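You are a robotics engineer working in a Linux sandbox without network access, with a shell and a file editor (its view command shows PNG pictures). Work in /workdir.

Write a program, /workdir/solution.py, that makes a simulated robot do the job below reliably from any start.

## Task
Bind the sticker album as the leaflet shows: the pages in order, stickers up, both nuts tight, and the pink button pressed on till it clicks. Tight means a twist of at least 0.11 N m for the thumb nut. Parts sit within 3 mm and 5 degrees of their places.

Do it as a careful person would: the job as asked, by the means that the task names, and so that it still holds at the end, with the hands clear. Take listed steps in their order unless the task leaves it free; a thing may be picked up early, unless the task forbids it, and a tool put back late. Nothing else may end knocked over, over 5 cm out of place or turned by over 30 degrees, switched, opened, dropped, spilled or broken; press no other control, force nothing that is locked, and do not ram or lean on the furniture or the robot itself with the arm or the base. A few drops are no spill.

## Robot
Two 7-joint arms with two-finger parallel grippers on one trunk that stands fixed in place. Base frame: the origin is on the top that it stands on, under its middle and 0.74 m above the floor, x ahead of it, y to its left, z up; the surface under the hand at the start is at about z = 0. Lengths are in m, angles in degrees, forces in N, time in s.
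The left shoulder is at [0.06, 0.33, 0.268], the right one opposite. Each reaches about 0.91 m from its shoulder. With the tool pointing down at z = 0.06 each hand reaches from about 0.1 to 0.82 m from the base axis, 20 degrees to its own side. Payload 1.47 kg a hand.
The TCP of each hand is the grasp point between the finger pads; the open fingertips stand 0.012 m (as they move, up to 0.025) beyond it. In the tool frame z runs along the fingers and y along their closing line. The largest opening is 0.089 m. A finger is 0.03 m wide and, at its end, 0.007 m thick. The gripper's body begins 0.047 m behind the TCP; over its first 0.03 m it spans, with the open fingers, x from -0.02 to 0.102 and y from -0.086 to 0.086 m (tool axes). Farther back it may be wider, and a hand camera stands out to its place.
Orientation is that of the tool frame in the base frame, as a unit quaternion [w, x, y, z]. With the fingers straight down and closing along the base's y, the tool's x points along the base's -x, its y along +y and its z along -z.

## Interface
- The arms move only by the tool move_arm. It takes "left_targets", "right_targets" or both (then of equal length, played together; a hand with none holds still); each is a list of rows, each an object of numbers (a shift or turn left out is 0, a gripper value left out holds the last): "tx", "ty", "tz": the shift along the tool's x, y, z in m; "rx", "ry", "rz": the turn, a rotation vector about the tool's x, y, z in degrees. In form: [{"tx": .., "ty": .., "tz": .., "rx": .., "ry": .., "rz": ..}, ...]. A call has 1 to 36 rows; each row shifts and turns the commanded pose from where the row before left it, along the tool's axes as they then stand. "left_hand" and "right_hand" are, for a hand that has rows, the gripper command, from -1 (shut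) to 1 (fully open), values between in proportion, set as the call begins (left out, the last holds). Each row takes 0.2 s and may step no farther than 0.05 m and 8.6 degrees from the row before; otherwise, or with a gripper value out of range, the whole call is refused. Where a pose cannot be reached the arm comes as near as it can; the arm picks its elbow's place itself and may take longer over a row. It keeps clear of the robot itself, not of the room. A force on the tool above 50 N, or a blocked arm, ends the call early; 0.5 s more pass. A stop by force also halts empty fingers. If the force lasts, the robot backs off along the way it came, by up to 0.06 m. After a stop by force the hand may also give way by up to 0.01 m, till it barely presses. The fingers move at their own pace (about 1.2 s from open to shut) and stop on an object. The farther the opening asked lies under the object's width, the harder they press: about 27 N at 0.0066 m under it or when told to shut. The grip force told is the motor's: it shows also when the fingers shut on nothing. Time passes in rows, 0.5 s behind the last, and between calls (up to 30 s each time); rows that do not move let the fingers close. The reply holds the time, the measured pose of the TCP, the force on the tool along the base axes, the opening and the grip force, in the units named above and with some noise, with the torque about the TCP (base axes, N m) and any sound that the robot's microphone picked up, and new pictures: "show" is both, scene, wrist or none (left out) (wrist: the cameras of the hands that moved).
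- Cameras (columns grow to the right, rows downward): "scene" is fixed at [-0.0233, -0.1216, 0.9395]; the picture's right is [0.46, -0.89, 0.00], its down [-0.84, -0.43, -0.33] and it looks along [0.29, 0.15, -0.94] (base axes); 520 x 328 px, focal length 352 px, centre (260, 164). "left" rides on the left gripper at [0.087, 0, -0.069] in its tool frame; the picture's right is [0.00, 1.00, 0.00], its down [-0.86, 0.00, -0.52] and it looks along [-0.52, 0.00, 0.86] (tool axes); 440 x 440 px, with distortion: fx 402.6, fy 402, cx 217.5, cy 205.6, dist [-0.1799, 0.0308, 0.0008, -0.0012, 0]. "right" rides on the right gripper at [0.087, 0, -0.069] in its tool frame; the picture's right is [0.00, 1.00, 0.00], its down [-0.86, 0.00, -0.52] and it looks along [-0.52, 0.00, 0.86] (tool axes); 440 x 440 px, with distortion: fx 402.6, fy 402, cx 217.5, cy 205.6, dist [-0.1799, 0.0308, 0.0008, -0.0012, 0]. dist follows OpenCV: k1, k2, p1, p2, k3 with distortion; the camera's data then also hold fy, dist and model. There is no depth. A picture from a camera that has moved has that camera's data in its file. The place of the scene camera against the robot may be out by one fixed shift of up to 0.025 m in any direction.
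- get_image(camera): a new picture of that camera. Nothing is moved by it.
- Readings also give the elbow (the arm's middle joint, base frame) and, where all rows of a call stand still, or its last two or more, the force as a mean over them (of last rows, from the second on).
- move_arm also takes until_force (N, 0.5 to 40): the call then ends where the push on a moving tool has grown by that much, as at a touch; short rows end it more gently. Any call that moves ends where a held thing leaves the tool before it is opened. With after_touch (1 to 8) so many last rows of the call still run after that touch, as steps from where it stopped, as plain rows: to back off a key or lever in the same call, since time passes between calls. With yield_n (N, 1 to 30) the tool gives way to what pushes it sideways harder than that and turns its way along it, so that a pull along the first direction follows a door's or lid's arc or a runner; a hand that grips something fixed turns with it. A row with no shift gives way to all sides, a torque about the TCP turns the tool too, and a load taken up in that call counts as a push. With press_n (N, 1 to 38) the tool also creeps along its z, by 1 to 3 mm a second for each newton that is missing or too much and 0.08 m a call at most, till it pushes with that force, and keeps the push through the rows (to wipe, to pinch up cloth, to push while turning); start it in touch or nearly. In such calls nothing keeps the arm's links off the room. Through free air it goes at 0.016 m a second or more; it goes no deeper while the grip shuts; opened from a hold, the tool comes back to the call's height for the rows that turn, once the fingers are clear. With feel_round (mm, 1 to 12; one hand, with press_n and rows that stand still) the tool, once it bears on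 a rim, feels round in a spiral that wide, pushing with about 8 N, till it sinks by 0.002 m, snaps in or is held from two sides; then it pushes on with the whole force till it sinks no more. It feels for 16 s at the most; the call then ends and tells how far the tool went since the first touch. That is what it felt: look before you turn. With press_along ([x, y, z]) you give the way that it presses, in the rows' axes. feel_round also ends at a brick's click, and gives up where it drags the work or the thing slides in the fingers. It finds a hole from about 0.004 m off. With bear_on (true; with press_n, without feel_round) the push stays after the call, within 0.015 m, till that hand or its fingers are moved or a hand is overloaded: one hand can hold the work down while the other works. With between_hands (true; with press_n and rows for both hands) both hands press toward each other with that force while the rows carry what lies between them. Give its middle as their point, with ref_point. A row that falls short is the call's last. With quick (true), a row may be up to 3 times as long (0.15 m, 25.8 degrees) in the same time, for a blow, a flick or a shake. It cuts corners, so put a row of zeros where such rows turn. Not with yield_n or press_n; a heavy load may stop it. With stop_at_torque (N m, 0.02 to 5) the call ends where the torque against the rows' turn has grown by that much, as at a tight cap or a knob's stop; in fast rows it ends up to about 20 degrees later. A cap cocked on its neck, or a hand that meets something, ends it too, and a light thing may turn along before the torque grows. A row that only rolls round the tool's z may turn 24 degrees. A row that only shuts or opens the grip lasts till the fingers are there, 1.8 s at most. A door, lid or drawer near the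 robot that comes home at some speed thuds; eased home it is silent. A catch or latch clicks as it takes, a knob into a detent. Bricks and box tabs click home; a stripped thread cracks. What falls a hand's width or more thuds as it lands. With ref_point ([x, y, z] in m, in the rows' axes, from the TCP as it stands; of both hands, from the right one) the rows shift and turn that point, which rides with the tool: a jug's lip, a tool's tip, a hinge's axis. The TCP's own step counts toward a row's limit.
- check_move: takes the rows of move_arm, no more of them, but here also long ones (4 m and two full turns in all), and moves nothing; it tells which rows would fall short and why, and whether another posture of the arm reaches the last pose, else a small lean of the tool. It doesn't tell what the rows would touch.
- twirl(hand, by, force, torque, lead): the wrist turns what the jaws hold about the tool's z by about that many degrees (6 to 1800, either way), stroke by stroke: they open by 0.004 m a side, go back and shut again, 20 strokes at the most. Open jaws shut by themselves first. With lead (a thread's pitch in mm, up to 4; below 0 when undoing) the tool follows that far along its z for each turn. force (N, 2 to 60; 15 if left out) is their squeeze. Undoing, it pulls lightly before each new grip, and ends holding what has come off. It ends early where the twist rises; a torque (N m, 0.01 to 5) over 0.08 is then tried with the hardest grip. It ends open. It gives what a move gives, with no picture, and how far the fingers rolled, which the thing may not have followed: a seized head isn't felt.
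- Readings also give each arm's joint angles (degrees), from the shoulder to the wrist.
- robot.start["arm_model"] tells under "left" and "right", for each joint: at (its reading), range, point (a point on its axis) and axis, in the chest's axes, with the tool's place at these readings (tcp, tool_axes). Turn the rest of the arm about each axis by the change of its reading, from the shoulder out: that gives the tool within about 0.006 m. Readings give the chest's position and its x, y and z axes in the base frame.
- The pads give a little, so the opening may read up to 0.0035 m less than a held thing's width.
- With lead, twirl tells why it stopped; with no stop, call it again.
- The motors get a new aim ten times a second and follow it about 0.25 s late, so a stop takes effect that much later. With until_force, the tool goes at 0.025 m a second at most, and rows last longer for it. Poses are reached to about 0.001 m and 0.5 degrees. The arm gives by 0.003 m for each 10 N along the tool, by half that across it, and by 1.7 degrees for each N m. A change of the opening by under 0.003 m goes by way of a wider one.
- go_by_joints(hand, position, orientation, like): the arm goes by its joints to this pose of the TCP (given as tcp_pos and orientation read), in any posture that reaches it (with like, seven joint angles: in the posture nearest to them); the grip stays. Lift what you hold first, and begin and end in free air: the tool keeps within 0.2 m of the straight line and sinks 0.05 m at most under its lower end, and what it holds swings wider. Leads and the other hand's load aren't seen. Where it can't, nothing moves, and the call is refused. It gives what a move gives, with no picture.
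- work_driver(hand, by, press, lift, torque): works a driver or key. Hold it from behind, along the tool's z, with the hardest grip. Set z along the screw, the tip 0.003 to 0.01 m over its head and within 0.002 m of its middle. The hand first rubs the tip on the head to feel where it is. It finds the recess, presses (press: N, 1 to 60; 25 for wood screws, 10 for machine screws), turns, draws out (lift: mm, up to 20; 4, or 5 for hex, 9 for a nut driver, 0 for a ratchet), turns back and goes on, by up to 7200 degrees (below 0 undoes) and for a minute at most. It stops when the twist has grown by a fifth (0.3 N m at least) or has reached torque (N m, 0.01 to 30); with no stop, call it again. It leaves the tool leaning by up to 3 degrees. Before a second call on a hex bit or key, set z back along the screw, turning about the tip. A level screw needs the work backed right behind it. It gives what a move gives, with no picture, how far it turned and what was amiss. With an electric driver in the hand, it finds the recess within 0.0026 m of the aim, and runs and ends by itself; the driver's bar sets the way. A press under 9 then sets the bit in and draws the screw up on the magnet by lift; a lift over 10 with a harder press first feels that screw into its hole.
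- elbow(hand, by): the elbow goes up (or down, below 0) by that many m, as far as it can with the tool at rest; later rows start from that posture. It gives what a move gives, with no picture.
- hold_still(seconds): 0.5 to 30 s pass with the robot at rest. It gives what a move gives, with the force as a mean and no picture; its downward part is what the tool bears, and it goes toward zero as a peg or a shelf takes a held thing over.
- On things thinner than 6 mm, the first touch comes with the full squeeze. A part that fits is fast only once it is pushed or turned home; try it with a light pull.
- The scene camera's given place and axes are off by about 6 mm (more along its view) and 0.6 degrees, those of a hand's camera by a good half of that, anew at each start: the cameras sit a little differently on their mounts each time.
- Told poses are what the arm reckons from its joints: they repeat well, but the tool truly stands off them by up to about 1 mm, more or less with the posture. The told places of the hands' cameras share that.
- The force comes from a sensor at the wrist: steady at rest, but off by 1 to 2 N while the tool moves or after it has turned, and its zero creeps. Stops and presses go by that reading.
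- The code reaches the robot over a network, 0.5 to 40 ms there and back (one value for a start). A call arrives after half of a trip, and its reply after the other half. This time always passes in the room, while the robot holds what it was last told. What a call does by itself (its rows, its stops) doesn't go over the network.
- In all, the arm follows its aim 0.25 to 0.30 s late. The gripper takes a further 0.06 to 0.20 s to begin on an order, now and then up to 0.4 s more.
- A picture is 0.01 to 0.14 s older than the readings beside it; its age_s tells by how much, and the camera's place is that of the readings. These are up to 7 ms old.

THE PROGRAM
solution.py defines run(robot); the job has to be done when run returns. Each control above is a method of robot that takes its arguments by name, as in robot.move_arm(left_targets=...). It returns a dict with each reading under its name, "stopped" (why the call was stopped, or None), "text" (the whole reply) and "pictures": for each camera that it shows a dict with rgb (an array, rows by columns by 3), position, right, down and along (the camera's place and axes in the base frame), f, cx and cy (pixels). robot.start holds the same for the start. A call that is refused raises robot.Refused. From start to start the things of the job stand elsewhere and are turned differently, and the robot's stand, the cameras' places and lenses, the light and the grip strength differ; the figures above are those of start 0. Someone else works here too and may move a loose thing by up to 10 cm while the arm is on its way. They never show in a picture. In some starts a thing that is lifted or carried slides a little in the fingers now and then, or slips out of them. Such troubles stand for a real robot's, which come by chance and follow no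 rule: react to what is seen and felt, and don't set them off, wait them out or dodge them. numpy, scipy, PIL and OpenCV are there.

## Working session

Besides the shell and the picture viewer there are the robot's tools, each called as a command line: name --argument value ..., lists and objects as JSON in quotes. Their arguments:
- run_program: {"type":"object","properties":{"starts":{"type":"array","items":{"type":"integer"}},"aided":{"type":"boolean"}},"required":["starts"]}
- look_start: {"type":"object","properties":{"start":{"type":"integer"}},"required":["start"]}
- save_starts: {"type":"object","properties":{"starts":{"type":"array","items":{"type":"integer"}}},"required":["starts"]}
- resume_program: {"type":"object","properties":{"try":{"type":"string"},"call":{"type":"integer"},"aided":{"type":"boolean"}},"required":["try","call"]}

Start 0 reads:
clock: 0.0
left_tcp_pos: [0.3521, 0.1715, 0.3331]
left_orientation: [0.0, -0.001, 1.0, 0.0]
left_wrist_force: [0.0, 0.0, 0.0]
left_torque: [0.0, 0.0, 0.0]
left_finger_gap: 0.0888
left_gripper_force: 0.1
left_joint angles: [61.8, -32.1, -24.7, 126.0, -12.9, 83.9, -138.0]
left_elbow: [0.025, 0.442, 0.542]
right_tcp_pos: [0.361, -0.1521, 0.3324]
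right_orientation: [0.0, 0.0, 1.0, 0.0]
right_wrist_force: [0.0, 0.0, 0.0]
right_torque: [0.0, 0.0, 0.0]
right_finger_gap: 0.0888
right_gripper_force: 0.0
right_joint angles: [60.1, -27.8, -22.8, 123.8, -10.5, 82.3, -138.9]
right_elbow: [0.031, -0.4219, 0.55]
chest position: [-0.0001, -0.0001, 0.2679]
chest axes: [[1.0, 0.0004, 0.0], [-0.0004, 1.0, 0.0], [0.0, 0.0, 1.0]]
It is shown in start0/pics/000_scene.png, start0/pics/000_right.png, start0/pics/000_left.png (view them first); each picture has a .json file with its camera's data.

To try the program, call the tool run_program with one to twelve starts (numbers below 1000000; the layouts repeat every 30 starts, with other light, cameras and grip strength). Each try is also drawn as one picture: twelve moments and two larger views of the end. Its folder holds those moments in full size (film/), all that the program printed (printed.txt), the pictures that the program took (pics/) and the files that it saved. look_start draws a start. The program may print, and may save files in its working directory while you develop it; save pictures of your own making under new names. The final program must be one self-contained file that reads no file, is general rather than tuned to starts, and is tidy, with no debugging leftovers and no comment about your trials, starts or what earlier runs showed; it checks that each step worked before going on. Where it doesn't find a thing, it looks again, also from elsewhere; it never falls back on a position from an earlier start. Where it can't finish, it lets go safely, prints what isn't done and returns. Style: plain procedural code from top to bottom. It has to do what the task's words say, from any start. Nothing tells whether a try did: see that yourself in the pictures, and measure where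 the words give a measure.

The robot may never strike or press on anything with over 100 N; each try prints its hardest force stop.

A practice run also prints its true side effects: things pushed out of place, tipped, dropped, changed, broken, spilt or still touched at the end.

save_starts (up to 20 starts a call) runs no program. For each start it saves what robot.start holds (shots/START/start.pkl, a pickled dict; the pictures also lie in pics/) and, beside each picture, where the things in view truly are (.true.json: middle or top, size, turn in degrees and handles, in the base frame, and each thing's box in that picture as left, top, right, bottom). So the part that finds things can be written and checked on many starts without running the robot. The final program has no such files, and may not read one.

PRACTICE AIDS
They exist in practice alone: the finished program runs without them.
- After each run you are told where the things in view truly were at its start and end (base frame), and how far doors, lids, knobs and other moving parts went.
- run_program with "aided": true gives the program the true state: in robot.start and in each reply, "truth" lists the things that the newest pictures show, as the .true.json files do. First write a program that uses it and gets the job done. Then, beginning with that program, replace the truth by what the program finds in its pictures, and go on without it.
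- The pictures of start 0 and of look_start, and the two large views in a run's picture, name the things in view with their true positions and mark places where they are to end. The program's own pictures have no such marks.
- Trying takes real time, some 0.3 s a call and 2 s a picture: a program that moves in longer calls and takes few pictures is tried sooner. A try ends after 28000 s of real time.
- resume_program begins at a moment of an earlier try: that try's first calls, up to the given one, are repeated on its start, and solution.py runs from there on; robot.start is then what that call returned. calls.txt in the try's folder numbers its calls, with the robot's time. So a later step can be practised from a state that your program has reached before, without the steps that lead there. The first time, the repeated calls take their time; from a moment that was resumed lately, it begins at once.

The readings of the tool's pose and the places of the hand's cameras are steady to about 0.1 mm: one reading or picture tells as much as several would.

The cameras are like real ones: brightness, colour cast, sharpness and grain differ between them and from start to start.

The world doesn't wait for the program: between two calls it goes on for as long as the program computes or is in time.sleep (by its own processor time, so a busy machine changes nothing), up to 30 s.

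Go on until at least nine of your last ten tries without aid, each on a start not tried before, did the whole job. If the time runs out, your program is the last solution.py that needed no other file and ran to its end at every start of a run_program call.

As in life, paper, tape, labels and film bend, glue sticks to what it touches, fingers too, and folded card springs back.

```bash
cd /workdir; ls -laR . | head -50; for f in start0/pics/*.json; do echo $f; cat $f; echo; done; nproc; python3 -V
```

```text
.:
total 16
drwxr-xr-x  4 agent agent 4096 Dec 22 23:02 .
drwxr-xr-x 22 root  root  4096 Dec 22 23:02 ..
drwxr-xr-x  2 agent agent 4096 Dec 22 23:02 pics
drwxr-xr-x  3 agent agent 4096 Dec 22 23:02 start0

./pics:
total 8
drwxr-xr-x 2 agent agent 4096 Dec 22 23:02 .
drwxr-xr-x 4 agent agent 4096 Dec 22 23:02 ..

./start0:
total 12
drwxr-xr-x 3 agent agent 4096 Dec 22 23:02 .
drwxr-xr-x 4 agent agent 4096 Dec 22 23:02 ..
drwxr-xr-x 2 agent agent 4096 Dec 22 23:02 pics

./start0/pics:
total 772
drwxr-xr-x 2 agent agent   4096 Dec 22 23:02 .
drwxr-xr-x 3 agent agent   4096 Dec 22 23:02 ..
-rw-r--r-- 1 agent agent    275 Jan  1  1970 000_left.json
-rw-r--r-- 1 agent agent 276318 Jan  1  1970 000_left.png
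-rw-r--r-- 1 agent agent    277 Jan  1  1970 000_right.json
-rw-r--r-- 1 agent agent 221225 Jan  1  1970 000_right.png
-rw-r--r-- 1 agent agent    200 Jan  1  1970 000_scene.json
-rw-r--r-- 1 agent agent 264754 Jan  1  1970 000_scene.png
start0/pics/000_left.json
{"position": [0.2648, 0.1712, 0.4025], "right": [-0.0013, 1.0, -0.0007], "down": [0.8561, 0.0015, 0.5168], "along": [0.5168, 0.0001, -0.8561], "f": 402.6, "cx": 217.5, "cy": 205.6, "fy": 402.0, "dist": [-0.1799, 0.0308, 0.0008, -0.0012, 0], "model": "radial", "age_s": 0.034}
start0/pics/000_right.json
{"position": [0.2736, -0.1524, 0.4016], "right": [-0.0008, 1.0, -0.0007], "down": [0.8563, 0.0011, 0.5165], "along": [0.5165, -0.0002, -0.8563], "f": 402.6, "cx": 217.5, "cy": 205.6, "fy": 402.0, "dist": [-0.1799, 0.0308, 0.0008, -0.0012, 0], "model": "radial", "age_s": 0.041}
start0/pics/000_scene.json
{"position": [-0.0233, -0.1216, 0.9395], "right": [0.4603, -0.8878, 0.0], "down": [-0.8388, -0.4349, -0.3275], "along": [0.2907, 0.1507, -0.9449], "f": 352.1, "cx": 260.0, "cy": 164.0, "age_s": 0.039}
2
Python 3.13.15
```

View /workdir/start0/pics/000_scene.png

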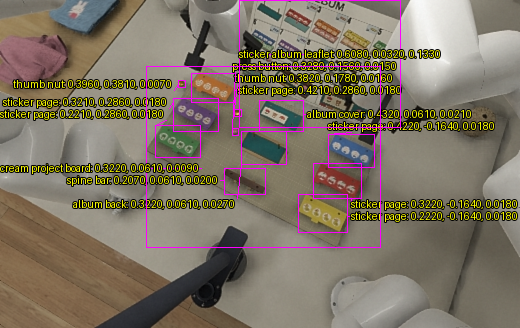

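View /workdir/start0/pics/000_right.png

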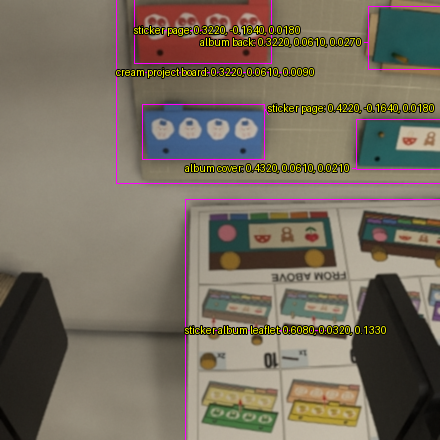

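View /workdir/start0/pics/000_left.png

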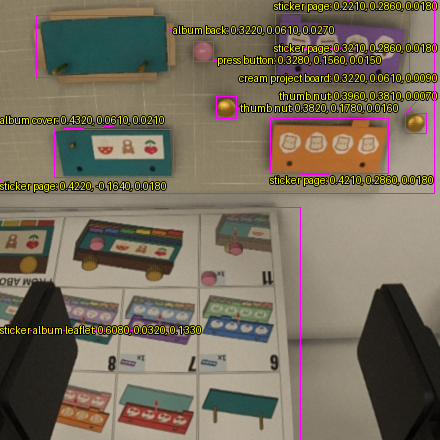

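save_starts --starts '[0,1,2,3,4,5,6,7,8,9,10,11,12,13,14,15,16,17,18,19]'

```text
shots/0: start.pkl, pics/000_scene.true.json, pics/000_right.true.json, pics/000_left.true.json
shots/1: start.pkl, pics/000_scene.true.json, pics/000_right.true.json, pics/000_left.true.json
shots/2: start.pkl, pics/000_scene.true.json, pics/000_right.true.json, pics/000_left.true.json
shots/3: start.pkl, pics/000_scene.true.json, pics/000_right.true.json, pics/000_left.true.json
shots/4: start.pkl, pics/000_scene.true.json, pics/000_right.true.json, pics/000_left.true.json
shots/5: start.pkl, pics/000_scene.true.json, pics/000_right.true.json, pics/000_left.true.json
shots/6: start.pkl, pics/000_scene.true.json, pics/000_right.true.json, pics/000_left.true.json
shots/7: start.pkl, pics/000_scene.true.json, pics/000_right.true.json, pics/000_left.true.json
shots/8: start.pkl, pics/000_scene.true.json, pics/000_right.true.json, pics/000_left.true.json
shots/9: start.pkl, pics/000_scene.true.json, pics/000_right.true.json, pics/000_left.true.json
shots/10: start.pkl, pics/000_scene.true.json, pics/000_right.true.json, pics/000_left.true.json
shots/11: start.pkl, pics/000_scene.true.json, pics/000_right.true.json, pics/000_left.true.json
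shots/12: start.pkl, pics/000_scene.true.json, pics/000_right.true.json, pics/000_left.true.json
shots/13: start.pkl, pics/000_scene.true.json, pics/000_right.true.json, pics/000_left.true.json
shots/14: start.pkl, pics/000_scene.true.json, pics/000_right.true.json, pics/000_left.true.json
shots/15: start.pkl, pics/000_scene.true.json, pics/000_right.true.json, pics/000_left.true.json
shots/16: start.pkl, pics/000_scene.true.json, pics/000_right.true.json, pics/000_left.true.json
shots/17: start.pkl, pics/000_scene.true.json, pics/000_right.true.json, pics/000_left.true.json
shots/18: start.pkl, pics/000_scene.true.json, pics/000_right.true.json, pics/000_left.true.json
shots/19: start.pkl, pics/000_scene.true.json, pics/000_right.true.json, pics/000_left.true.json
```

look_start --start 1

```text
clock: 0.0
left_tcp_pos: [0.3885, 0.0459, 0.3211]
left_orientation: [0.001, -0.001, 1.0, -0.002]
left_wrist_force: [0.0, 0.0, 0.0]
left_torque: [0.0, 0.0, 0.0]
left_finger_gap: 0.0888
left_gripper_force: 0.0
left_joint angles: [34.5, -9.0, 5.8, 111.3, 1.0, 77.4, -140.0]
left_elbow: [0.0619, 0.3218, 0.566]
right_tcp_pos: [0.3995, -0.2333, 0.3165]
right_orientation: [0.0, 0.0, 1.0, -0.001]
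right_wrist_force: [0.0, 0.0, 0.0]
right_torque: [0.0, 0.0, 0.0]
right_finger_gap: 0.0888
right_gripper_force: 0.1
right_joint angles: [76.2, -38.4, -44.1, 124.8, -25.8, 85.4, -138.8]
right_elbow: [0.059, -0.487, 0.521]
chest position: [-0.0001, -0.0, 0.268]
chest axes: [[1.0, 0.0004, 0.0], [-0.0004, 1.0, 0.0], [0.0, 0.0, 1.0]]
pictures: runs/002_start1/pics/000_scene.png, runs/002_start1/pics/000_right.png, runs/002_start1/pics/000_left.png
```

```bash
cd /workdir; ls shots/0 shots/0/pics; cat shots/0/pics/000_scene.true.json; echo; python3 -c "
import pickle
d=pickle.load(open('shots/0/start.pkl','rb'))
for k,v in d.items():
    if k=='pictures':
        for c,p in v.items(): print(c,{a:(b if a!='rgb' else b.shape) for a,b in p.items()})
    else: print(k,':',v)
"
```

```text
shots/0:
pics
start.pkl

shots/0/pics:
000_left.json
000_left.png
000_left.true.json
000_right.json
000_right.png
000_right.true.json
000_scene.json
000_scene.png
000_scene.true.json
{"time_s": 0.0, "things": [{"name": "sticker page", "centre": [0.322, -0.164, 0.018], "size": [0.12, 0.059, 0.002], "yaw": -90.0, "tilt": 0, "foot_top_z": [0.017, 0.02], "box": [313, 163, 361, 198]}, {"name": "sticker page", "centre": [0.421, 0.286, 0.018], "size": [0.12, 0.059, 0.002], "yaw": -90.0, "tilt": 0, "foot_top_z": [0.017, 0.02], "box": [191, 73, 234, 102]}, {"name": "sticker page", "centre": [0.222, -0.164, 0.018], "size": [0.12, 0.059, 0.002], "yaw": -90.0, "tilt": 0, "foot_top_z": [0.017, 0.02], "box": [298, 194, 347, 232]}, {"name": "sticker page", "centre": [0.221, 0.286, 0.018], "size": [0.12, 0.059, 0.002], "yaw": -90.0, "tilt": 0, "foot_top_z": [0.017, 0.02], "box": [155, 125, 200, 157]}, {"name": "sticker page", "centre": [0.422, -0.164, 0.018], "size": [0.12, 0.059, 0.002], "yaw": -90.0, "tilt":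 0, "foot_top_z": [0.017, 0.02], "box": [328, 134, 374, 167]}, {"name": "sticker page", "centre": [0.321, 0.286, 0.018], "size": [0.12, 0.059, 0.002], "yaw": -90.0, "tilt": 0, "foot_top_z": [0.017, 0.02], "box": [173, 98, 218, 131]}, {"name": "album cover", "centre": [0.432, 0.061, 0.021], "size": [0.12, 0.052, 0.008], "yaw": -90.0, "tilt": 0, "foot_top_z": [0.017, 0.025], "box": [259, 100, 303, 131]}, {"name": "spine bar", "centre": [0.207, 0.061, 0.02], "size": [0.12, 0.018, 0.006], "yaw": -90.0, "tilt": 0, "foot_top_z": [0.017, 0.023], "box": [224, 168, 265, 194]}, {"name": "thumb nut", "centre": [0.382, 0.178, 0.016], "size": [0.019, 0.019, 0.013], "yaw": -52.0, "tilt": 0, "foot_top_z": [0.009, 0.022], "box": [234, 109, 241, 116]}, {"name": "thumb nut", "centre": [0.396, 0.381, 0.007], "size": [0.019, 0.019, 0.013], "yaw": 34.0, "tilt": 0, "foot_top_z": [0.0, 0.013], "box": [178, 80, 185, 87]}, {"name": "press button", "centre": [0.328, 0.156, 0.015], "size": [0.018, 0.018, 0.012], "yaw": 109.0, "tilt": 0, "foot_top_z": [0.009, 0.021], "box": [232, 128, 238, 135]}, {"name": "album back", "centre": [0.322, 0.061, 0.027], "size": [0.12, 0.052, 0.036], "yaw": -90.0, "tilt": 0, "foot_top_z": [0.009, 0.045], "box": [241, 131, 286, 164]}, {"name": "cream project board", "centre": [0.322, 0.061, 0.009], "size": [0.59, 0.32, 0.017], "yaw": -90.0, "tilt": 0, "foot_top_z": [0.0, 0.017], "box": [146, 66, 380, 247]}, {"name": "sticker album leaflet", "centre": [0.608, 0.032, 0.133], "size": [0.42, 0.193, 0.265], "yaw": -88.0, "tilt": 0, "foot_top_z": [0.0, 0.265], "box": [239, 0, 400, 127]}]}
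stopped : None
text : clock: 0.0
left_tcp_pos: [0.3521, 0.1715, 0.3331]
left_orientation: [0.0, -0.001, 1.0, 0.0]
left_wrist_force: [0.0, 0.0, 0.0]
left_torque: [0.0, 0.0, 0.0]
left_finger_gap: 0.0888
left_gripper_force: 0.1
left_joint angles: [61.8, -32.1, -24.7, 126.0, -12.9, 83.9, -138.0]
left_elbow: [0.025, 0.442, 0.542]
right_tcp_pos: [0.361, -0.1521, 0.3324]
right_orientation: [0.0, 0.0, 1.0, 0.0]
right_wrist_force: [0.0, 0.0, 0.0]
right_torque: [0.0, 0.0, 0.0]
right_finger_gap: 0.0888
right_gripper_force: 0.0
right_joint angles: [60.1, -27.8, -22.8, 123.8, -10.5, 82.3, -138.9]
right_elbow: [0.031, -0.4219, 0.55]
chest position: [-0.0001, -0.0001, 0.2679]
chest axes: [[1.0, 0.0004, 0.0], [-0.0004, 1.0, 0.0], [0.0, 0.0, 1.0]]
clock : 0.0
left_tcp_pos : [0.3521, 0.1715, 0.3331]
left_orientation : [0.0, -0.001, 1.0, 0.0]
left_wrist_force : [0.0, 0.0, 0.0]
left_torque : [0.0, 0.0, 0.0]
left_finger_gap : 0.0888
left_gripper_force : 0.1
left_joint angles : [61.8, -32.1, -24.7, 126.0, -12.9, 83.9, -138.0]
left_elbow : [0.025, 0.442, 0.542]
right_tcp_pos : [0.361, -0.1521, 0.3324]
right_orientation : [0.0, 0.0, 1.0, 0.0]
right_wrist_force : [0.0, 0.0, 0.0]
right_torque : [0.0, 0.0, 0.0]
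right_finger_gap : 0.0888
right_gripper_force : 0.0
right_joint angles : [60.1, -27.8, -22.8, 123.8, -10.5, 82.3, -138.9]
right_elbow : [0.031, -0.4219, 0.55]
chest position : [-0.0001, -0.0001, 0.2679]
chest axes : [[1.0, 0.0004, 0.0], [-0.0004, 1.0, 0.0], [0.0, 0.0, 1.0]]
scene {'position': array([-0.0233, -0.1216,  0.9395]), 'right': array([ 0.4603, -0.8878,  0.    ]), 'down': array([-0.8388, -0.4349, -0.3275]), 'along': array([ 0.2907,  0.1507, -0.9449]), 'f': 352.1, 'cx': 260.0, 'cy': 164.0, 'age_s': 0.039, 'rgb': (328, 520, 3)}
right {'position': array([ 0.2736, -0.1524,  0.4016]), 'right': array([-8.e-04,  1.e+00, -7.e-04]), 'down': array([0.8563, 0.0011, 0.5165]), 'along': array([ 5.165e-01, -2.000e-04, -8.563e-01]), 'f': 402.6, 'cx': 217.5, 'cy': 205.6, 'fy': 402.0, 'dist': array([-0.1799,  0.0308,  0.0008, -0.0012,  0.    ]), 'model': 'radial', 'age_s': 0.041, 'rgb': (440, 440, 3)}
left {'position': array([0.2648, 0.1712, 0.4025]), 'right': array([-1.3e-03,  1.0e+00, -7.0e-04]), 'down': array([0.8561, 0.0015, 0.5168]), 'along': array([ 5.168e-01,  1.000e-04, -8.561e-01]), 'f': 402.6, 'cx': 217.5, 'cy': 205.6, 'fy': 402.0, 'dist': array([-0.1799,  0.0308,  0.0008, -0.0012,  0.    ]), 'model': 'radial', 'age_s': 0.034, 'rgb': (440, 440, 3)}
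arm_model : {'left': {'at': [61.84, -32.12, -24.72, 126.01, -12.93, 83.87, -138.02], 'range': [[-175.0, 175.0], [-116.0, 118.0], [-175.0, 175.0], [-3.0, 181.0], [-175.0, 175.0], [-95.0, 178.0], [-175.0, 175.0]], 'point': [[0.06, 0.33, 0.0], [0.06, 0.33, 0.0], [-0.0135, 0.4674, 0.2482], [0.0249, 0.4421, 0.2735], [0.2958, 0.222, 0.3119], [0.2958, 0.222, 0.3119], [0.3523, 0.1712, 0.2149]], 'axis': [[0.0, 0.0, -1.0], [0.8816, 0.4719, 0.0], [0.251, -0.4688, -0.8469], [0.6337, 0.741, -0.2224], [-0.7395, 0.6646, 0.1072], [0.6684, 0.7438, 0.0001], [0.0002, -0.0003, 1.0]], 'slides': [False, False, False, False, False, False, False], 'tcp': [0.3522, 0.1713, 0.0651], 'tool_axes': [[-1.0, -0.0006, 0.0002], [-0.0006, 1.0, 0.0003], [-0.0002, 0.0003, -1.0]]}, 'right': {'at': [60.12, -27.81, -22.84, 123.8, -10.51, 82.27, -138.89], 'range': [[-175.0, 175.0], [-116.0, 118.0], [-175.0, 175.0], [-3.0, 181.0], [-175.0, 175.0], [-95.0, 178.0], [-175.0, 175.0]], 'point': [[0.06, -0.33, 0.0], [0.06, -0.33, 0.0], [-0.0081, -0.4485, 0.2592], [0.0309, -0.4216, 0.2818], [0.3036, -0.2023, 0.3111], [0.3036, -0.2023, 0.3111], [0.3608, -0.1523, 0.2141]], 'axis': [[0.0, 0.0, 1.0], [-0.8671, 0.4982, 0.0], [-0.2324, -0.4045, 0.8845], [-0.6281, 0.7568, 0.1811], [0.7464, 0.6517, -0.1348], [-0.6577, 0.7533, 0.0003], [-0.0004, 0.0, -1.0]], 'slides': [False, False, False, False, False, False, False], 'tcp': [0.3607, -0.1523, 0.0643], 'tool_axes': [[-1.0, -0.0002, 0.0004], [-0.0002, 1.0, 0.0], [-0.0004, 0.0, -1.0]]}}
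```

save_starts --starts '[20,21,22,23,24,25,26,27,28,29]'

```text
shots/20: start.pkl, pics/000_scene.true.json, pics/000_right.true.json, pics/000_left.true.json
shots/21: start.pkl, pics/000_scene.true.json, pics/000_right.true.json, pics/000_left.true.json
shots/22: start.pkl, pics/000_scene.true.json, pics/000_right.true.json, pics/000_left.true.json
shots/23: start.pkl, pics/000_scene.true.json, pics/000_right.true.json, pics/000_left.true.json
shots/24: start.pkl, pics/000_scene.true.json, pics/000_right.true.json, pics/000_left.true.json
shots/25: start.pkl, pics/000_scene.true.json, pics/000_right.true.json, pics/000_left.true.json
shots/26: start.pkl, pics/000_scene.true.json, pics/000_right.true.json, pics/000_left.true.json
shots/27: start.pkl, pics/000_scene.true.json, pics/000_right.true.json, pics/000_left.true.json
shots/28: start.pkl, pics/000_scene.true.json, pics/000_right.true.json, pics/000_left.true.json
shots/29: start.pkl, pics/000_scene.true.json, pics/000_right.true.json, pics/000_left.true.json
```

```bash
cd /workdir; mkdir -p dev out; cat > dev/mont.py <<'E'
import pickle,numpy as np,cv2,sys,json
from PIL import Image
for a,(lo,hi) in enumerate([(0,9),(9,18),(18,27),(27,30)]):
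    ims=[]
    for s in range(lo,hi):
        d=pickle.load(open(f'shots/{s}/start.pkl','rb'))
        im=d['scene']['rgb'].copy() if 'scene' in d else d['pictures']['scene']['rgb'].copy()
        cv2.putText(im,str(s),(5,20),0,0.7,(255,255,0),2)
        ims.append(im)
    while len(ims)%3: ims.append(ims[0]*0)
    Image.fromarray(np.vstack([np.hstack(ims[i:i+3]) for i in range(0,len(ims),3)])).save(f'out/mont{a}.png')
for s in range(30):
    t=json.load(open(f'shots/{s}/pics/000_scene.true.json'))['things']
    b=[x for x in t if x['name']=='cream project board' or 'board' in x['name']]
    print(s,len(t),[(x['name'],x['centre'],x['yaw']) for x in t if 'page' not in x['name'] and 'cover' not in x['name'] and 'bar' not in x['name']and 'back' not in x['name']])
E
python3 dev/mont.py
```

```text
0 14 [('thumb nut', [0.382, 0.178, 0.016], -52.0), ('thumb nut', [0.396, 0.381, 0.007], 34.0), ('press button', [0.328, 0.156, 0.015], 109.0), ('cream project board', [0.322, 0.061, 0.009], -90.0), ('sticker album leaflet', [0.608, 0.032, 0.133], -88.0)]
1 13 [('thumb nut', [0.411, 0.113, 0.016], 62.0), ('press button', [0.138, -0.032, 0.006], 127.0), ('cream project board', [0.372, 0.011, 0.009], -90.0), ('sticker album leaflet', [0.656, 0.022, 0.133], -92.0)]
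2 13 [('thumb nut', [0.196, 0.232, 0.007], 83.0), ('thumb nut', [0.518, -0.222, 0.016], -69.0), ('sticker album leaflet', [0.657, -0.144, 0.133], -92.0), ('cream project board', [0.372, -0.089, 0.009], -90.0)]
3 14 [('thumb nut', [0.457, -0.082, 0.016], 20.0), ('thumb nut', [0.327, -0.099, 0.016], -88.0), ('press button', [0.118, -0.026, 0.006], -7.0), ('cream project board', [0.322, 0.011, 0.009], -90.0), ('sticker album leaflet', [0.619, 0.029, 0.133], -92.0)]
4 14 [('thumb nut', [0.327, -0.035, 0.016], -92.0), ('thumb nut', [0.224, 0.091, 0.016], 73.0), ('press button', [0.367, -0.063, 0.015], 144.0), ('cream project board', [0.372, 0.061, 0.009], -90.0), ('sticker album leaflet', [0.65, -0.004, 0.133], -90.0)]
5 13 [('thumb nut', [0.229, -0.018, 0.016], -7.0), ('press button', [0.198, -0.138, 0.006], -97.0), ('cream project board', [0.372, 0.111, 0.009], -90.0), ('sticker album leaflet', [0.658, 0.124, 0.133], -93.0)]
6 15 [('thumb nut', [0.148, 0.227, 0.007], -140.0), ('thumb nut', [0.407, -0.039, 0.016], 12.0), ('press button', [0.49, -0.036, 0.01], -16.0), ('cream project board', [0.322, 0.061, 0.009], -90.0), ('sticker album leaflet', [0.622, 0.051, 0.133], -92.0), ('ball of twine', [0.662, -0.449, 0.035], 90.0)]
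7 15 [('thumb nut', [0.522, 0.014, 0.016], 46.0), ('thumb nut', [0.43, 0.448, 0.007], 15.0), ('press button', [0.117, 0.005, 0.006], -130.0), ('cream project board', [0.372, 0.111, 0.009], -90.0), ('sticker album leaflet', [0.666, 0.076, 0.133], -88.0), ('ball of twine', [0.712, -0.4, 0.035], 90.0)]
8 15 [('thumb nut', [0.565, 0.274, 0.007], -110.0), ('thumb nut', [0.428, 0.209, 0.016], 153.0), ('press button', [0.348, -0.004, 0.015], -122.0), ('cream project board', [0.372, 0.111, 0.009], -90.0), ('sticker album leaflet', [0.675, 0.13, 0.133], -89.0), ('ball of twine', [0.712, -0.399, 0.035], 90.0)]
9 15 [('thumb nut', [0.175, 0.194, 0.007], -67.0), ('thumb nut', [0.297, 0.149, 0.016], -161.0), ('press button', [0.568, 0.107, 0.009], -90.0), ('cream project board', [0.372, 0.111, 0.009], -90.0), ('sticker album leaflet', [0.678, 0.092, 0.133], -89.0), ('ball of twine', [0.712, -0.399, 0.035], 90.0)]
10 14 [('thumb nut', [0.372, -0.076, 0.016], -65.0), ('thumb nut', [0.144, -0.139, 0.007], 73.0), ('press button', [0.362, 0.118, 0.015], -109.0), ('sticker album leaflet', [0.614, 0.016, 0.133], -86.0), ('cream project board', [0.322, 0.011, 0.009], -90.0)]
11 14 [('thumb nut', [0.228, 0.159, 0.016], 166.0), ('thumb nut', [0.37, -0.077, 0.016], 71.0), ('press button', [0.301, -0.01, 0.015], -41.0), ('cream project board', [0.372, 0.061, 0.009], -90.0), ('sticker album leaflet', [0.662, 0.033, 0.133], -94.0)]
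12 14 [('thumb nut', [0.136, -0.056, 0.007], 170.0), ('thumb nut', [0.503, 0.149, 0.016], 64.0), ('press button', [0.498, 0.185, 0.015], 16.0), ('cream project board', [0.372, 0.061, 0.009], -90.0), ('sticker album leaflet', [0.665, 0.072, 0.133], -91.0)]
13 15 [('thumb nut', [0.352, -0.072, 0.016], 68.0), ('thumb nut', [0.32, 0.194, 0.016], 36.0), ('press button', [0.446, 0.193, 0.015], 130.0), ('cream project board', [0.322, 0.061, 0.009], -90.0), ('sticker album leaflet', [0.62, 0.082, 0.133], -89.0), ('ball of twine', [0.662, -0.45, 0.035], 90.0)]
14 15 [('thumb nut', [0.499, 0.012, 0.016], 33.0), ('thumb nut', [0.211, 0.412, 0.009], -2.0), ('press button', [0.421, 0.208, 0.015], 100.0), ('cream project board', [0.372, 0.111, 0.009], -90.0), ('sticker album leaflet', [0.669, 0.1, 0.133], -88.0), ('ball of twine', [0.712, -0.399, 0.035], 90.0)]
15 14 [('thumb nut', [0.09, 0.223, 0.007], 14.0), ('thumb nut', [0.173, 0.202, 0.016], -109.0), ('press button', [0.358, -0.313, 0.006], 32.0), ('cream project board', [0.322, 0.061, 0.009], -90.0), ('sticker album leaflet', [0.609, 0.068, 0.133], -89.0)]
16 15 [('thumb nut', [0.474, 0.0, 0.016], -120.0), ('thumb nut', [0.517, 0.207, 0.016], 13.0), ('press button', [0.431, 0.081, 0.015], 113.0), ('cream project board', [0.372, 0.111, 0.009], -90.0), ('sticker album leaflet', [0.661, 0.053, 0.133], -88.0), ('ball of twine', [0.712, -0.399, 0.035], 90.0)]
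17 14 [('thumb nut', [0.077, 0.118, 0.007], 79.0), ('thumb nut', [0.479, 0.277, 0.016], -20.0), ('press button', [0.109, -0.044, 0.006], -151.0), ('cream project board', [0.322, 0.011, 0.009], -90.0), ('sticker album leaflet', [0.63, 0.039, 0.133], -90.0)]
18 14 [('thumb nut', [0.369, 0.013, 0.016], -83.0), ('press button', [0.379, 0.117, 0.015], 101.0), ('cream project board', [0.322, 0.111, 0.009], -90.0), ('sticker album leaflet', [0.621, 0.01, 0.133], -91.0), ('ball of twine', [0.662, -0.399, 0.035], 90.0)]
19 13 [('thumb nut', [0.118, 0.098, 0.007], 119.0), ('press button', [0.316, -0.03, 0.015], 125.0), ('sticker album leaflet', [0.609, 0.031, 0.133], -94.0), ('cream project board', [0.322, 0.061, 0.009], -90.0)]
20 15 [('thumb nut', [0.219, 0.192, 0.016], -29.0), ('thumb nut', [0.161, 0.089, 0.007], -152.0), ('press button', [0.204, 0.101, 0.01], -36.0), ('cream project board', [0.372, 0.111, 0.009], -90.0), ('sticker album leaflet', [0.661, 0.12, 0.133], -90.0), ('ball of twine', [0.712, -0.4, 0.035], 90.0)]
21 15 [('thumb nut', [0.267, -0.063, 0.016], -86.0), ('thumb nut', [0.32, 0.113, 0.016], 153.0), ('press button', [0.326, 0.169, 0.015], 84.0), ('cream project board', [0.372, 0.061, 0.009], -90.0), ('sticker album leaflet', [0.669, 0.117, 0.133], -89.0), ('ball of twine', [0.712, -0.449, 0.035], 90.0)]
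22 15 [('thumb nut', [0.149, -0.139, 0.007], -175.0), ('thumb nut', [0.378, -0.087, 0.016], -58.0), ('press button', [0.492, -0.115, 0.015], 4.0), ('sticker album leaflet', [0.662, 0.074, 0.133], -87.0), ('cream project board', [0.372, 0.011, 0.009], -90.0), ('ball of twine', [0.712, -0.499, 0.035], 90.0)]
23 14 [('thumb nut', [0.343, -0.064, 0.016], 79.0), ('thumb nut', [0.228, 0.39, 0.007], -117.0), ('press button', [0.18, -0.165, 0.009], 110.0), ('cream project board', [0.372, 0.061, 0.009], -90.0), ('sticker album leaflet', [0.654, 0.107, 0.133], -88.0)]
24 15 [('thumb nut', [0.457, 0.006, 0.016], 92.0), ('thumb nut', [0.42, 0.248, 0.016], 32.0), ('press button', [0.37, -0.246, 0.006], 84.0), ('cream project board', [0.372, 0.111, 0.009], -90.0), ('sticker album leaflet', [0.674, 0.127, 0.133], -89.0), ('ball of twine', [0.712, -0.4, 0.035], 90.0)]
25 14 [('thumb nut', [0.553, 0.166, 0.01], 21.0), ('thumb nut', [0.285, 0.194, 0.016], 58.0), ('press button', [0.198, 0.16, 0.006], 10.0), ('cream project board', [0.372, 0.061, 0.009], -90.0), ('sticker album leaflet', [0.657, 0.053, 0.133], -90.0)]
26 15 [('thumb nut', [0.5, -0.01, 0.016], -159.0), ('thumb nut', [0.301, 0.14, 0.016], -92.0), ('press button', [0.302, 0.057, 0.015], 59.0), ('cream project board', [0.372, 0.111, 0.009], -90.0), ('sticker album leaflet', [0.663, 0.195, 0.133], -89.0), ('ball of twine', [0.712, -0.399, 0.035], 90.0)]
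27 15 [('thumb nut', [0.367, -0.133, 0.016], 41.0), ('thumb nut', [0.429, -0.173, 0.016], 21.0), ('press button', [0.49, -0.309, 0.01], 167.0), ('sticker album leaflet', [0.6, -0.024, 0.133], -89.0), ('cream project board', [0.322, -0.039, 0.009], -90.0), ('ball of twine', [0.662, -0.55, 0.035], 90.0)]
28 15 [('thumb nut', [0.335, -0.024, 0.016], -78.0), ('thumb nut', [0.181, -0.053, 0.016], -174.0), ('press button', [0.346, 0.2, 0.015], 155.0), ('cream project board', [0.322, 0.061, 0.009], -90.0), ('sticker album leaflet', [0.61, 0.052, 0.133], -92.0), ('ball of twine', [0.662, -0.45, 0.035], 90.0)]
29 14 [('thumb nut', [0.187, 0.133, 0.007], -105.0), ('thumb nut', [0.232, -0.097, 0.016], 6.0), ('press button', [0.435, -0.336, 0.006], 113.0), ('sticker album leaflet', [0.669, 0.023, 0.133], -91.0), ('cream project board', [0.372, 0.011, 0.009], -90.0)]
```

View /workdir/out/mont0.png

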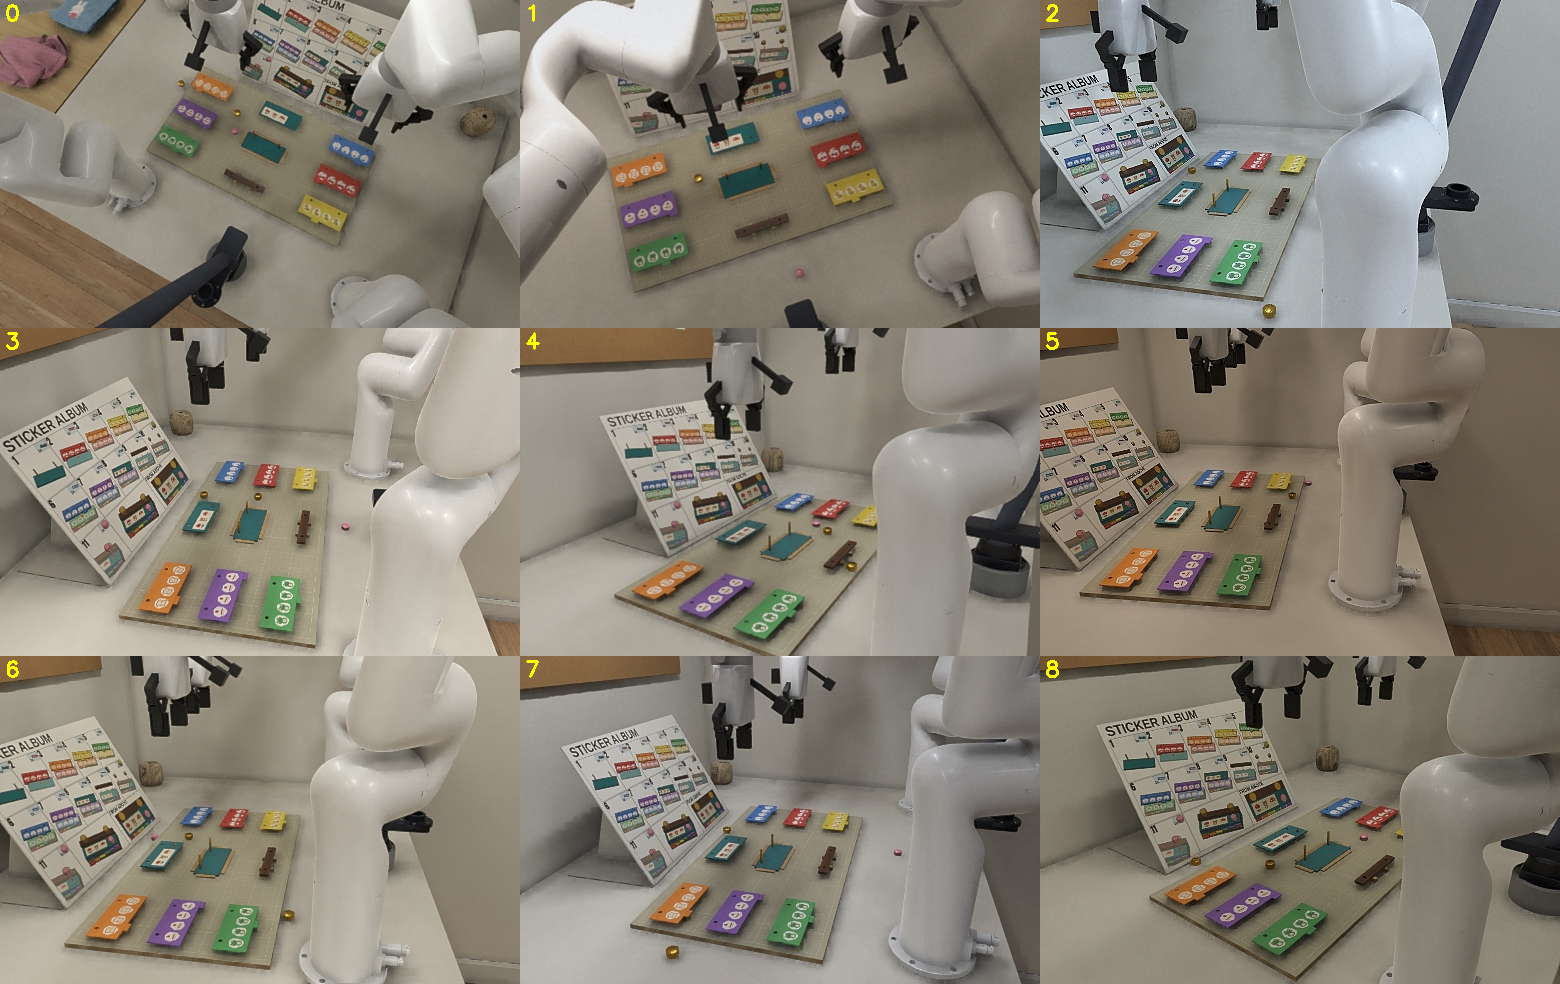

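View /workdir/out/mont1.png

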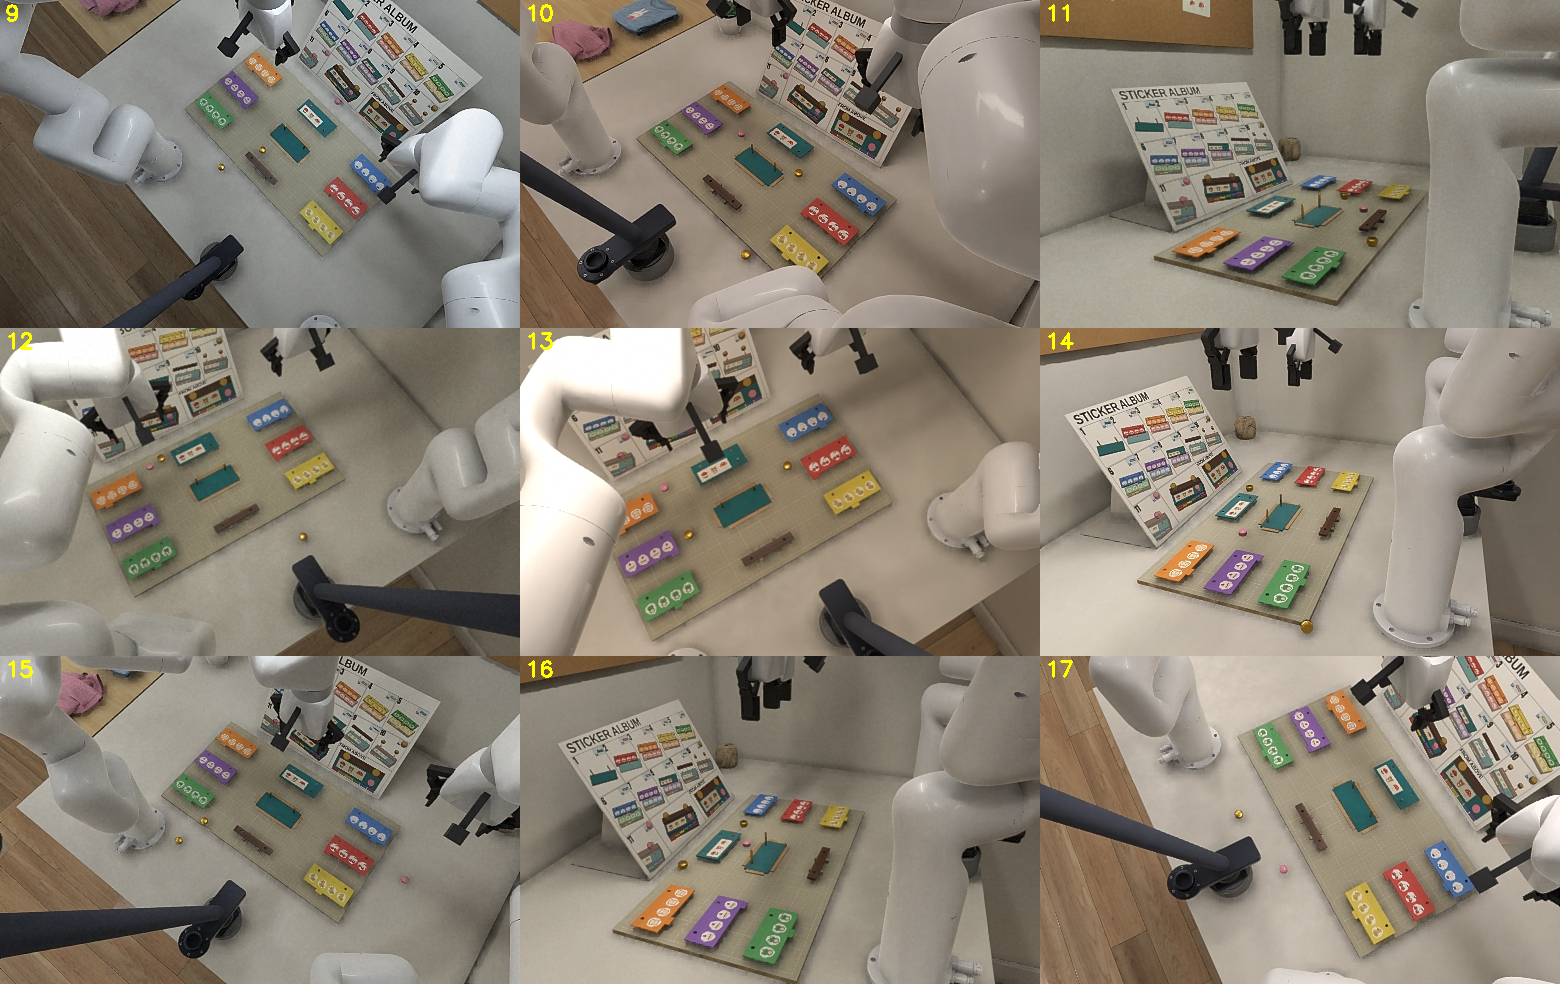

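View /workdir/out/mont2.png

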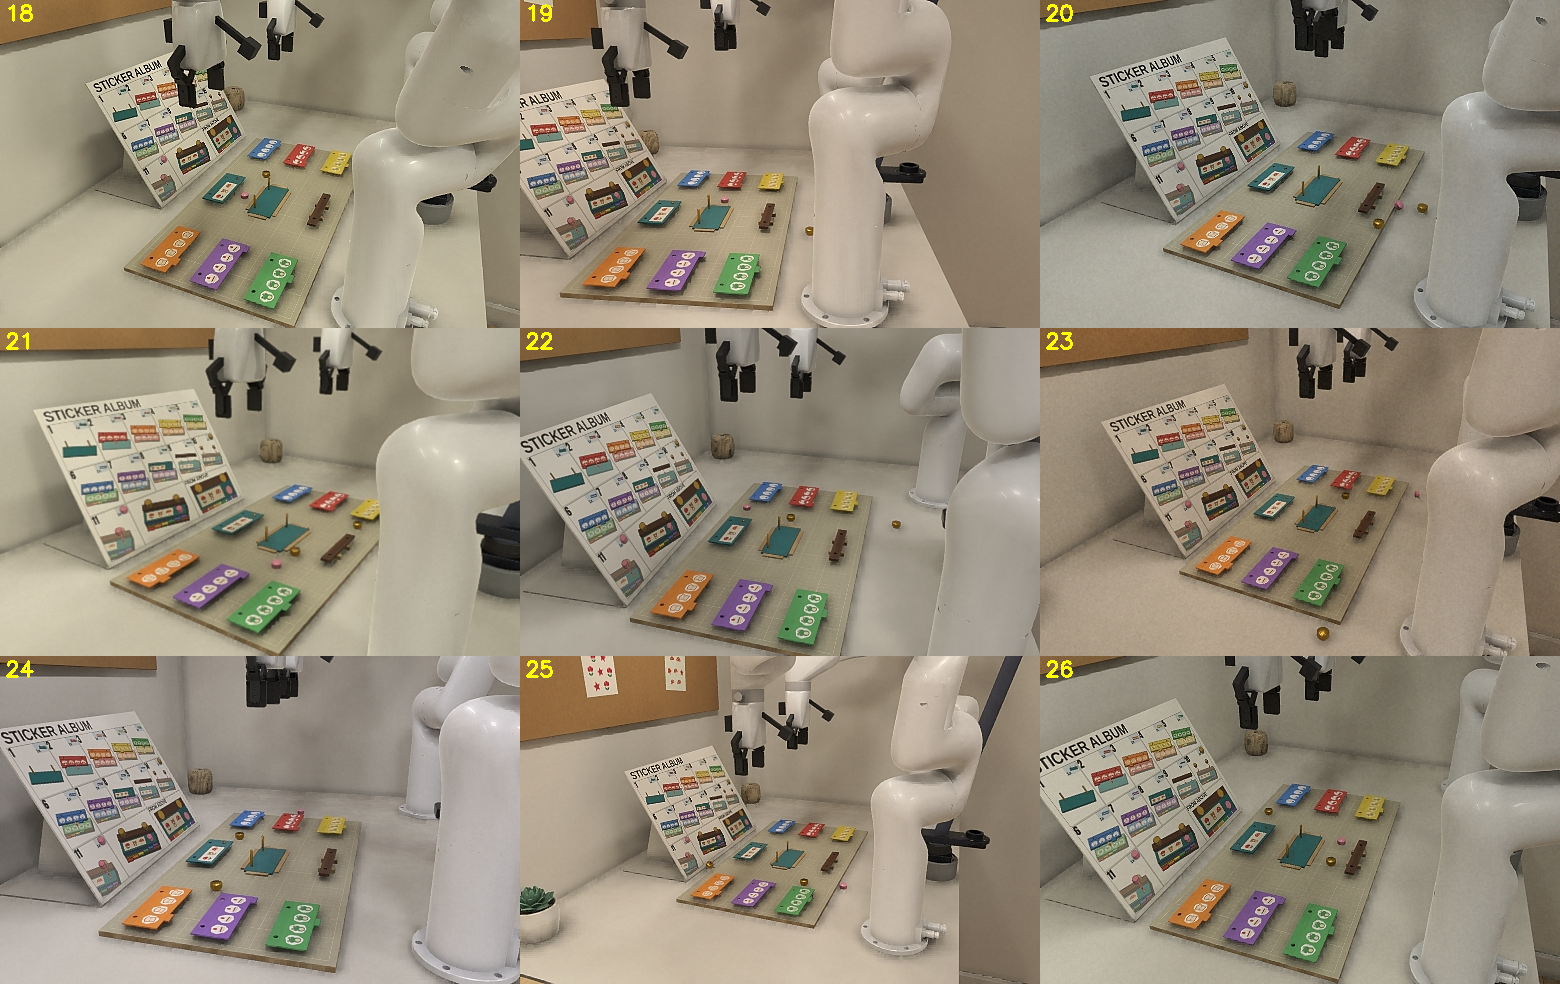

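```bash
cd /workdir; cat > dev/lay.py <<'E'
import pickle,numpy as np,json
for s in range(30):
    T={}
    for c in ['scene','left','right']:
        for x in json.load(open(f'shots/{s}/pics/000_{c}.true.json'))['things']:
            T[(x['name'],tuple(x['centre']))]=x
    t=list(T.values())
    b=[x for x in t if 'board' in x['name']][0]
    o=np.array(b['centre'])
    d=pickle.load(open(f'shots/{s}/start.pkl','rb'))
    print(s,o[:2],' '.join(f"{x['name'].split()[-1]}({1000*(x['centre'][0]-o[0]):.0f},{1000*(x['centre'][1]-o[1]):.0f},{x['centre'][2]*1000:.0f}{',t%d'%x['tilt'] if x['tilt'] else ''}{',y%d'%x['yaw'] if x['yaw']!=-90 and x['size'][0]>0.05 else ''})" for x in t if 'board' not in x['name'] and ('nut' in x['name'] or 'button' in x['name'] or x['yaw']!=-90 or s<3)), 'L',d['left_tcp_pos'],'R',d['right_tcp_pos'])
E
python3 dev/lay.py
```

```text
0 [0.322 0.061] page(0,-225,18) page(99,225,18) page(-100,-225,18) page(-101,225,18) page(100,-225,18) page(-1,225,18) cover(110,0,21) bar(-115,0,20) nut(60,117,16) nut(74,320,7) button(6,95,15) back(0,0,27) leaflet(286,-29,133,y-88) L [0.3521, 0.1715, 0.3331] R [0.361, -0.1521, 0.3324]
1 [0.372 0.011] page(0,-225,18) page(99,225,18) page(-100,-225,18) page(-101,225,18) page(100,-225,18) page(-1,225,18) cover(110,0,21) bar(-115,0,20) nut(39,102,16) button(-234,-43,6) back(0,0,27) leaflet(284,11,133,y-92) L [0.3885, 0.0459, 0.3211] R [0.3995, -0.2333, 0.3165]
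2 [ 0.372 -0.089] page(0,-225,18) page(99,225,18) page(-100,-225,18) page(-101,225,18) page(100,-225,18) page(-1,225,18) cover(110,0,21) bar(-115,0,20) nut(-176,321,7) nut(146,-133,16) leaflet(285,-55,133,y-92) back(0,0,27) L [0.4996, 0.0017, 0.2851] R [0.3802, -0.4834, 0.3528]
3 [0.322 0.011] nut(135,-93,16) nut(5,-110,16) button(-204,-37,6) leaflet(297,18,133,y-92) L [0.3883, 0.049, 0.3134] R [0.3652, -0.2839, 0.3155]
4 [0.372 0.061] nut(-45,-96,16) nut(-148,30,16) button(-5,-124,15) L [0.4505, 0.105, 0.2464] R [0.3956, -0.2406, 0.3434]
5 [0.372 0.111] nut(-143,-129,16) button(-174,-249,6) leaflet(286,13,133,y-93) L [0.374, 0.1144, 0.3095] R [0.409, -0.2165, 0.3211]
6 [0.322 0.061] nut(-174,166,7) nut(85,-100,16) button(168,-97,10,t40) leaflet(300,-10,133,y-92) twine(340,-510,35,y90) L [0.3769, 0.1056, 0.3011] R [0.4167, -0.2022, 0.2902]
7 [0.372 0.111] nut(150,-97,16) nut(58,337,7) button(-255,-106,6) leaflet(294,-35,133,y-88) twine(340,-511,35,y90) L [0.4393, 0.143, 0.2509] R [0.4139, -0.207, 0.2638]
8 [0.372 0.111] nut(193,163,7,t180) nut(56,98,16) button(-24,-115,15) leaflet(303,19,133,y-89) twine(340,-510,35,y90) L [0.4188, 0.1961, 0.2955] R [0.4305, -0.1704, 0.2801]
9 [0.372 0.111] nut(-197,83,7) nut(-75,38,16) button(196,-4,9,t90) leaflet(306,-19,133,y-89) twine(340,-510,35,y90) L [0.3923, 0.2458, 0.3532] R [0.441, -0.1403, 0.2495]
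10 [0.322 0.011] nut(50,-87,16) nut(-178,-150,7) button(40,107,15) leaflet(292,5,133,y-86) L [0.3878, 0.0539, 0.3417] R [0.3894, -0.2505, 0.3318]
11 [0.372 0.061] nut(-144,98,16) nut(-2,-138,16) button(-71,-71,15) leaflet(290,-28,133,y-94) L [0.3714, 0.1239, 0.3381] R [0.3546, -0.1668, 0.3435]
12 [0.372 0.061] nut(-236,-117,7) nut(131,88,16) button(126,124,15) leaflet(293,11,133,y-91) L [0.4307, 0.1706, 0.2913] R [0.4209, -0.1929, 0.2712]
13 [0.322 0.061] nut(30,-133,16) nut(-2,133,16) button(124,132,15) leaflet(298,21,133,y-89) twine(340,-511,35,y90) L [0.3806, 0.0899, 0.318] R [0.4181, -0.1973, 0.265]
14 [0.372 0.111] nut(127,-99,16) nut(-161,301,9,t63) button(49,97,15) leaflet(297,-11,133,y-88) twine(340,-510,35,y90) L [0.399, 0.2342, 0.3408] R [0.4275, -0.1777, 0.2654]
15 [0.322 0.061] nut(-232,162,7) nut(-149,141,16) button(36,-374,6) leaflet(287,7,133,y-89) L [0.3879, 0.0546, 0.281] R [0.3689, -0.2796, 0.351]
16 [0.372 0.111] nut(102,-111,16) nut(145,96,16) button(59,-30,15) leaflet(289,-58,133,y-88) twine(340,-510,35,y90) L [0.3669, 0.1367, 0.3298] R [0.4388, -0.1476, 0.2867]
17 [0.322 0.011] nut(-245,107,7) nut(157,266,16) button(-213,-55,6) L [0.3899, 0.0371, 0.3355] R [0.3741, -0.2716, 0.3459]
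18 [0.322 0.111] nut(47,-98,16) button(57,6,15) leaflet(299,-101,133,y-91) twine(340,-510,35,y90) L [0.407, 0.2206, 0.2857] R [0.4176, -0.1992, 0.2658]
19 [0.322 0.061] nut(-204,37,7) button(-6,-91,15) leaflet(287,-30,133,y-94) L [0.4467, 0.1208, 0.2692] R [0.3388, -0.1968, 0.3495]
20 [0.372 0.111] nut(-153,81,16) nut(-211,-22,7) button(-168,-10,10,t42) twine(340,-511,35,y90) L [0.3564, 0.1617, 0.3298] R [0.4467, -0.1206, 0.2554]
21 [0.372 0.061] nut(-105,-124,16) nut(-52,52,16) button(-46,108,15) leaflet(297,56,133,y-89) twine(340,-510,35,y90) L [0.4536, 0.0951, 0.2637] R [0.4249, -0.2688, 0.2715]
22 [0.372 0.011] nut(-223,-150,7) nut(6,-98,16) button(120,-126,15) leaflet(290,63,133,y-87) twine(340,-510,35,y90) L [0.4626, -0.0047, 0.3054] R [0.4178, -0.3324, 0.2575]
23 [0.372 0.061] nut(-29,-125,16) nut(-144,329,7) button(-192,-226,9,t90) leaflet(282,46,133,y-88) L [0.3898, 0.0326, 0.3024] R [0.3918, -0.246, 0.2884]
24 [0.372 0.111] nut(85,-105,16) nut(48,137,16) button(-2,-357,6) leaflet(302,16,133,y-89) twine(340,-511,35,y90) L [0.3746, 0.1135, 0.3024] R [0.4052, -0.2246, 0.3035]
25 [0.372 0.061] nut(181,105,10,t151) nut(-87,133,16) button(-174,99,6) L [0.4412, 0.1394, 0.2725] R [0.4274, -0.1776, 0.284]
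26 [0.372 0.111] nut(128,-121,16) nut(-71,29,16) button(-70,-54,15) leaflet(291,84,133,y-89) twine(340,-510,35,y90) L [0.4443, 0.1291, 0.2919] R [0.4313, -0.1681, 0.273]
27 [ 0.322 -0.039] nut(45,-94,16) nut(107,-134,16) button(168,-270,10,t43) leaflet(278,15,133,y-89) twine(340,-511,35,y90) L [0.4616, -0.0319, 0.2912] R [0.4427, -0.4632, 0.2968]
28 [0.322 0.061] nut(13,-85,16) nut(-141,-114,16) button(24,139,15) leaflet(288,-9,133,y-92) twine(340,-511,35,y90) L [0.3583, 0.1583, 0.3361] R [0.4107, -0.2133, 0.2688]
29 [0.372 0.011] nut(-185,122,7,t180) nut(-140,-108,16) button(63,-347,6) leaflet(297,12,133,y-91) L [0.5604, 0.0242, 0.2591] R [0.3739, -0.272, 0.3095]
```

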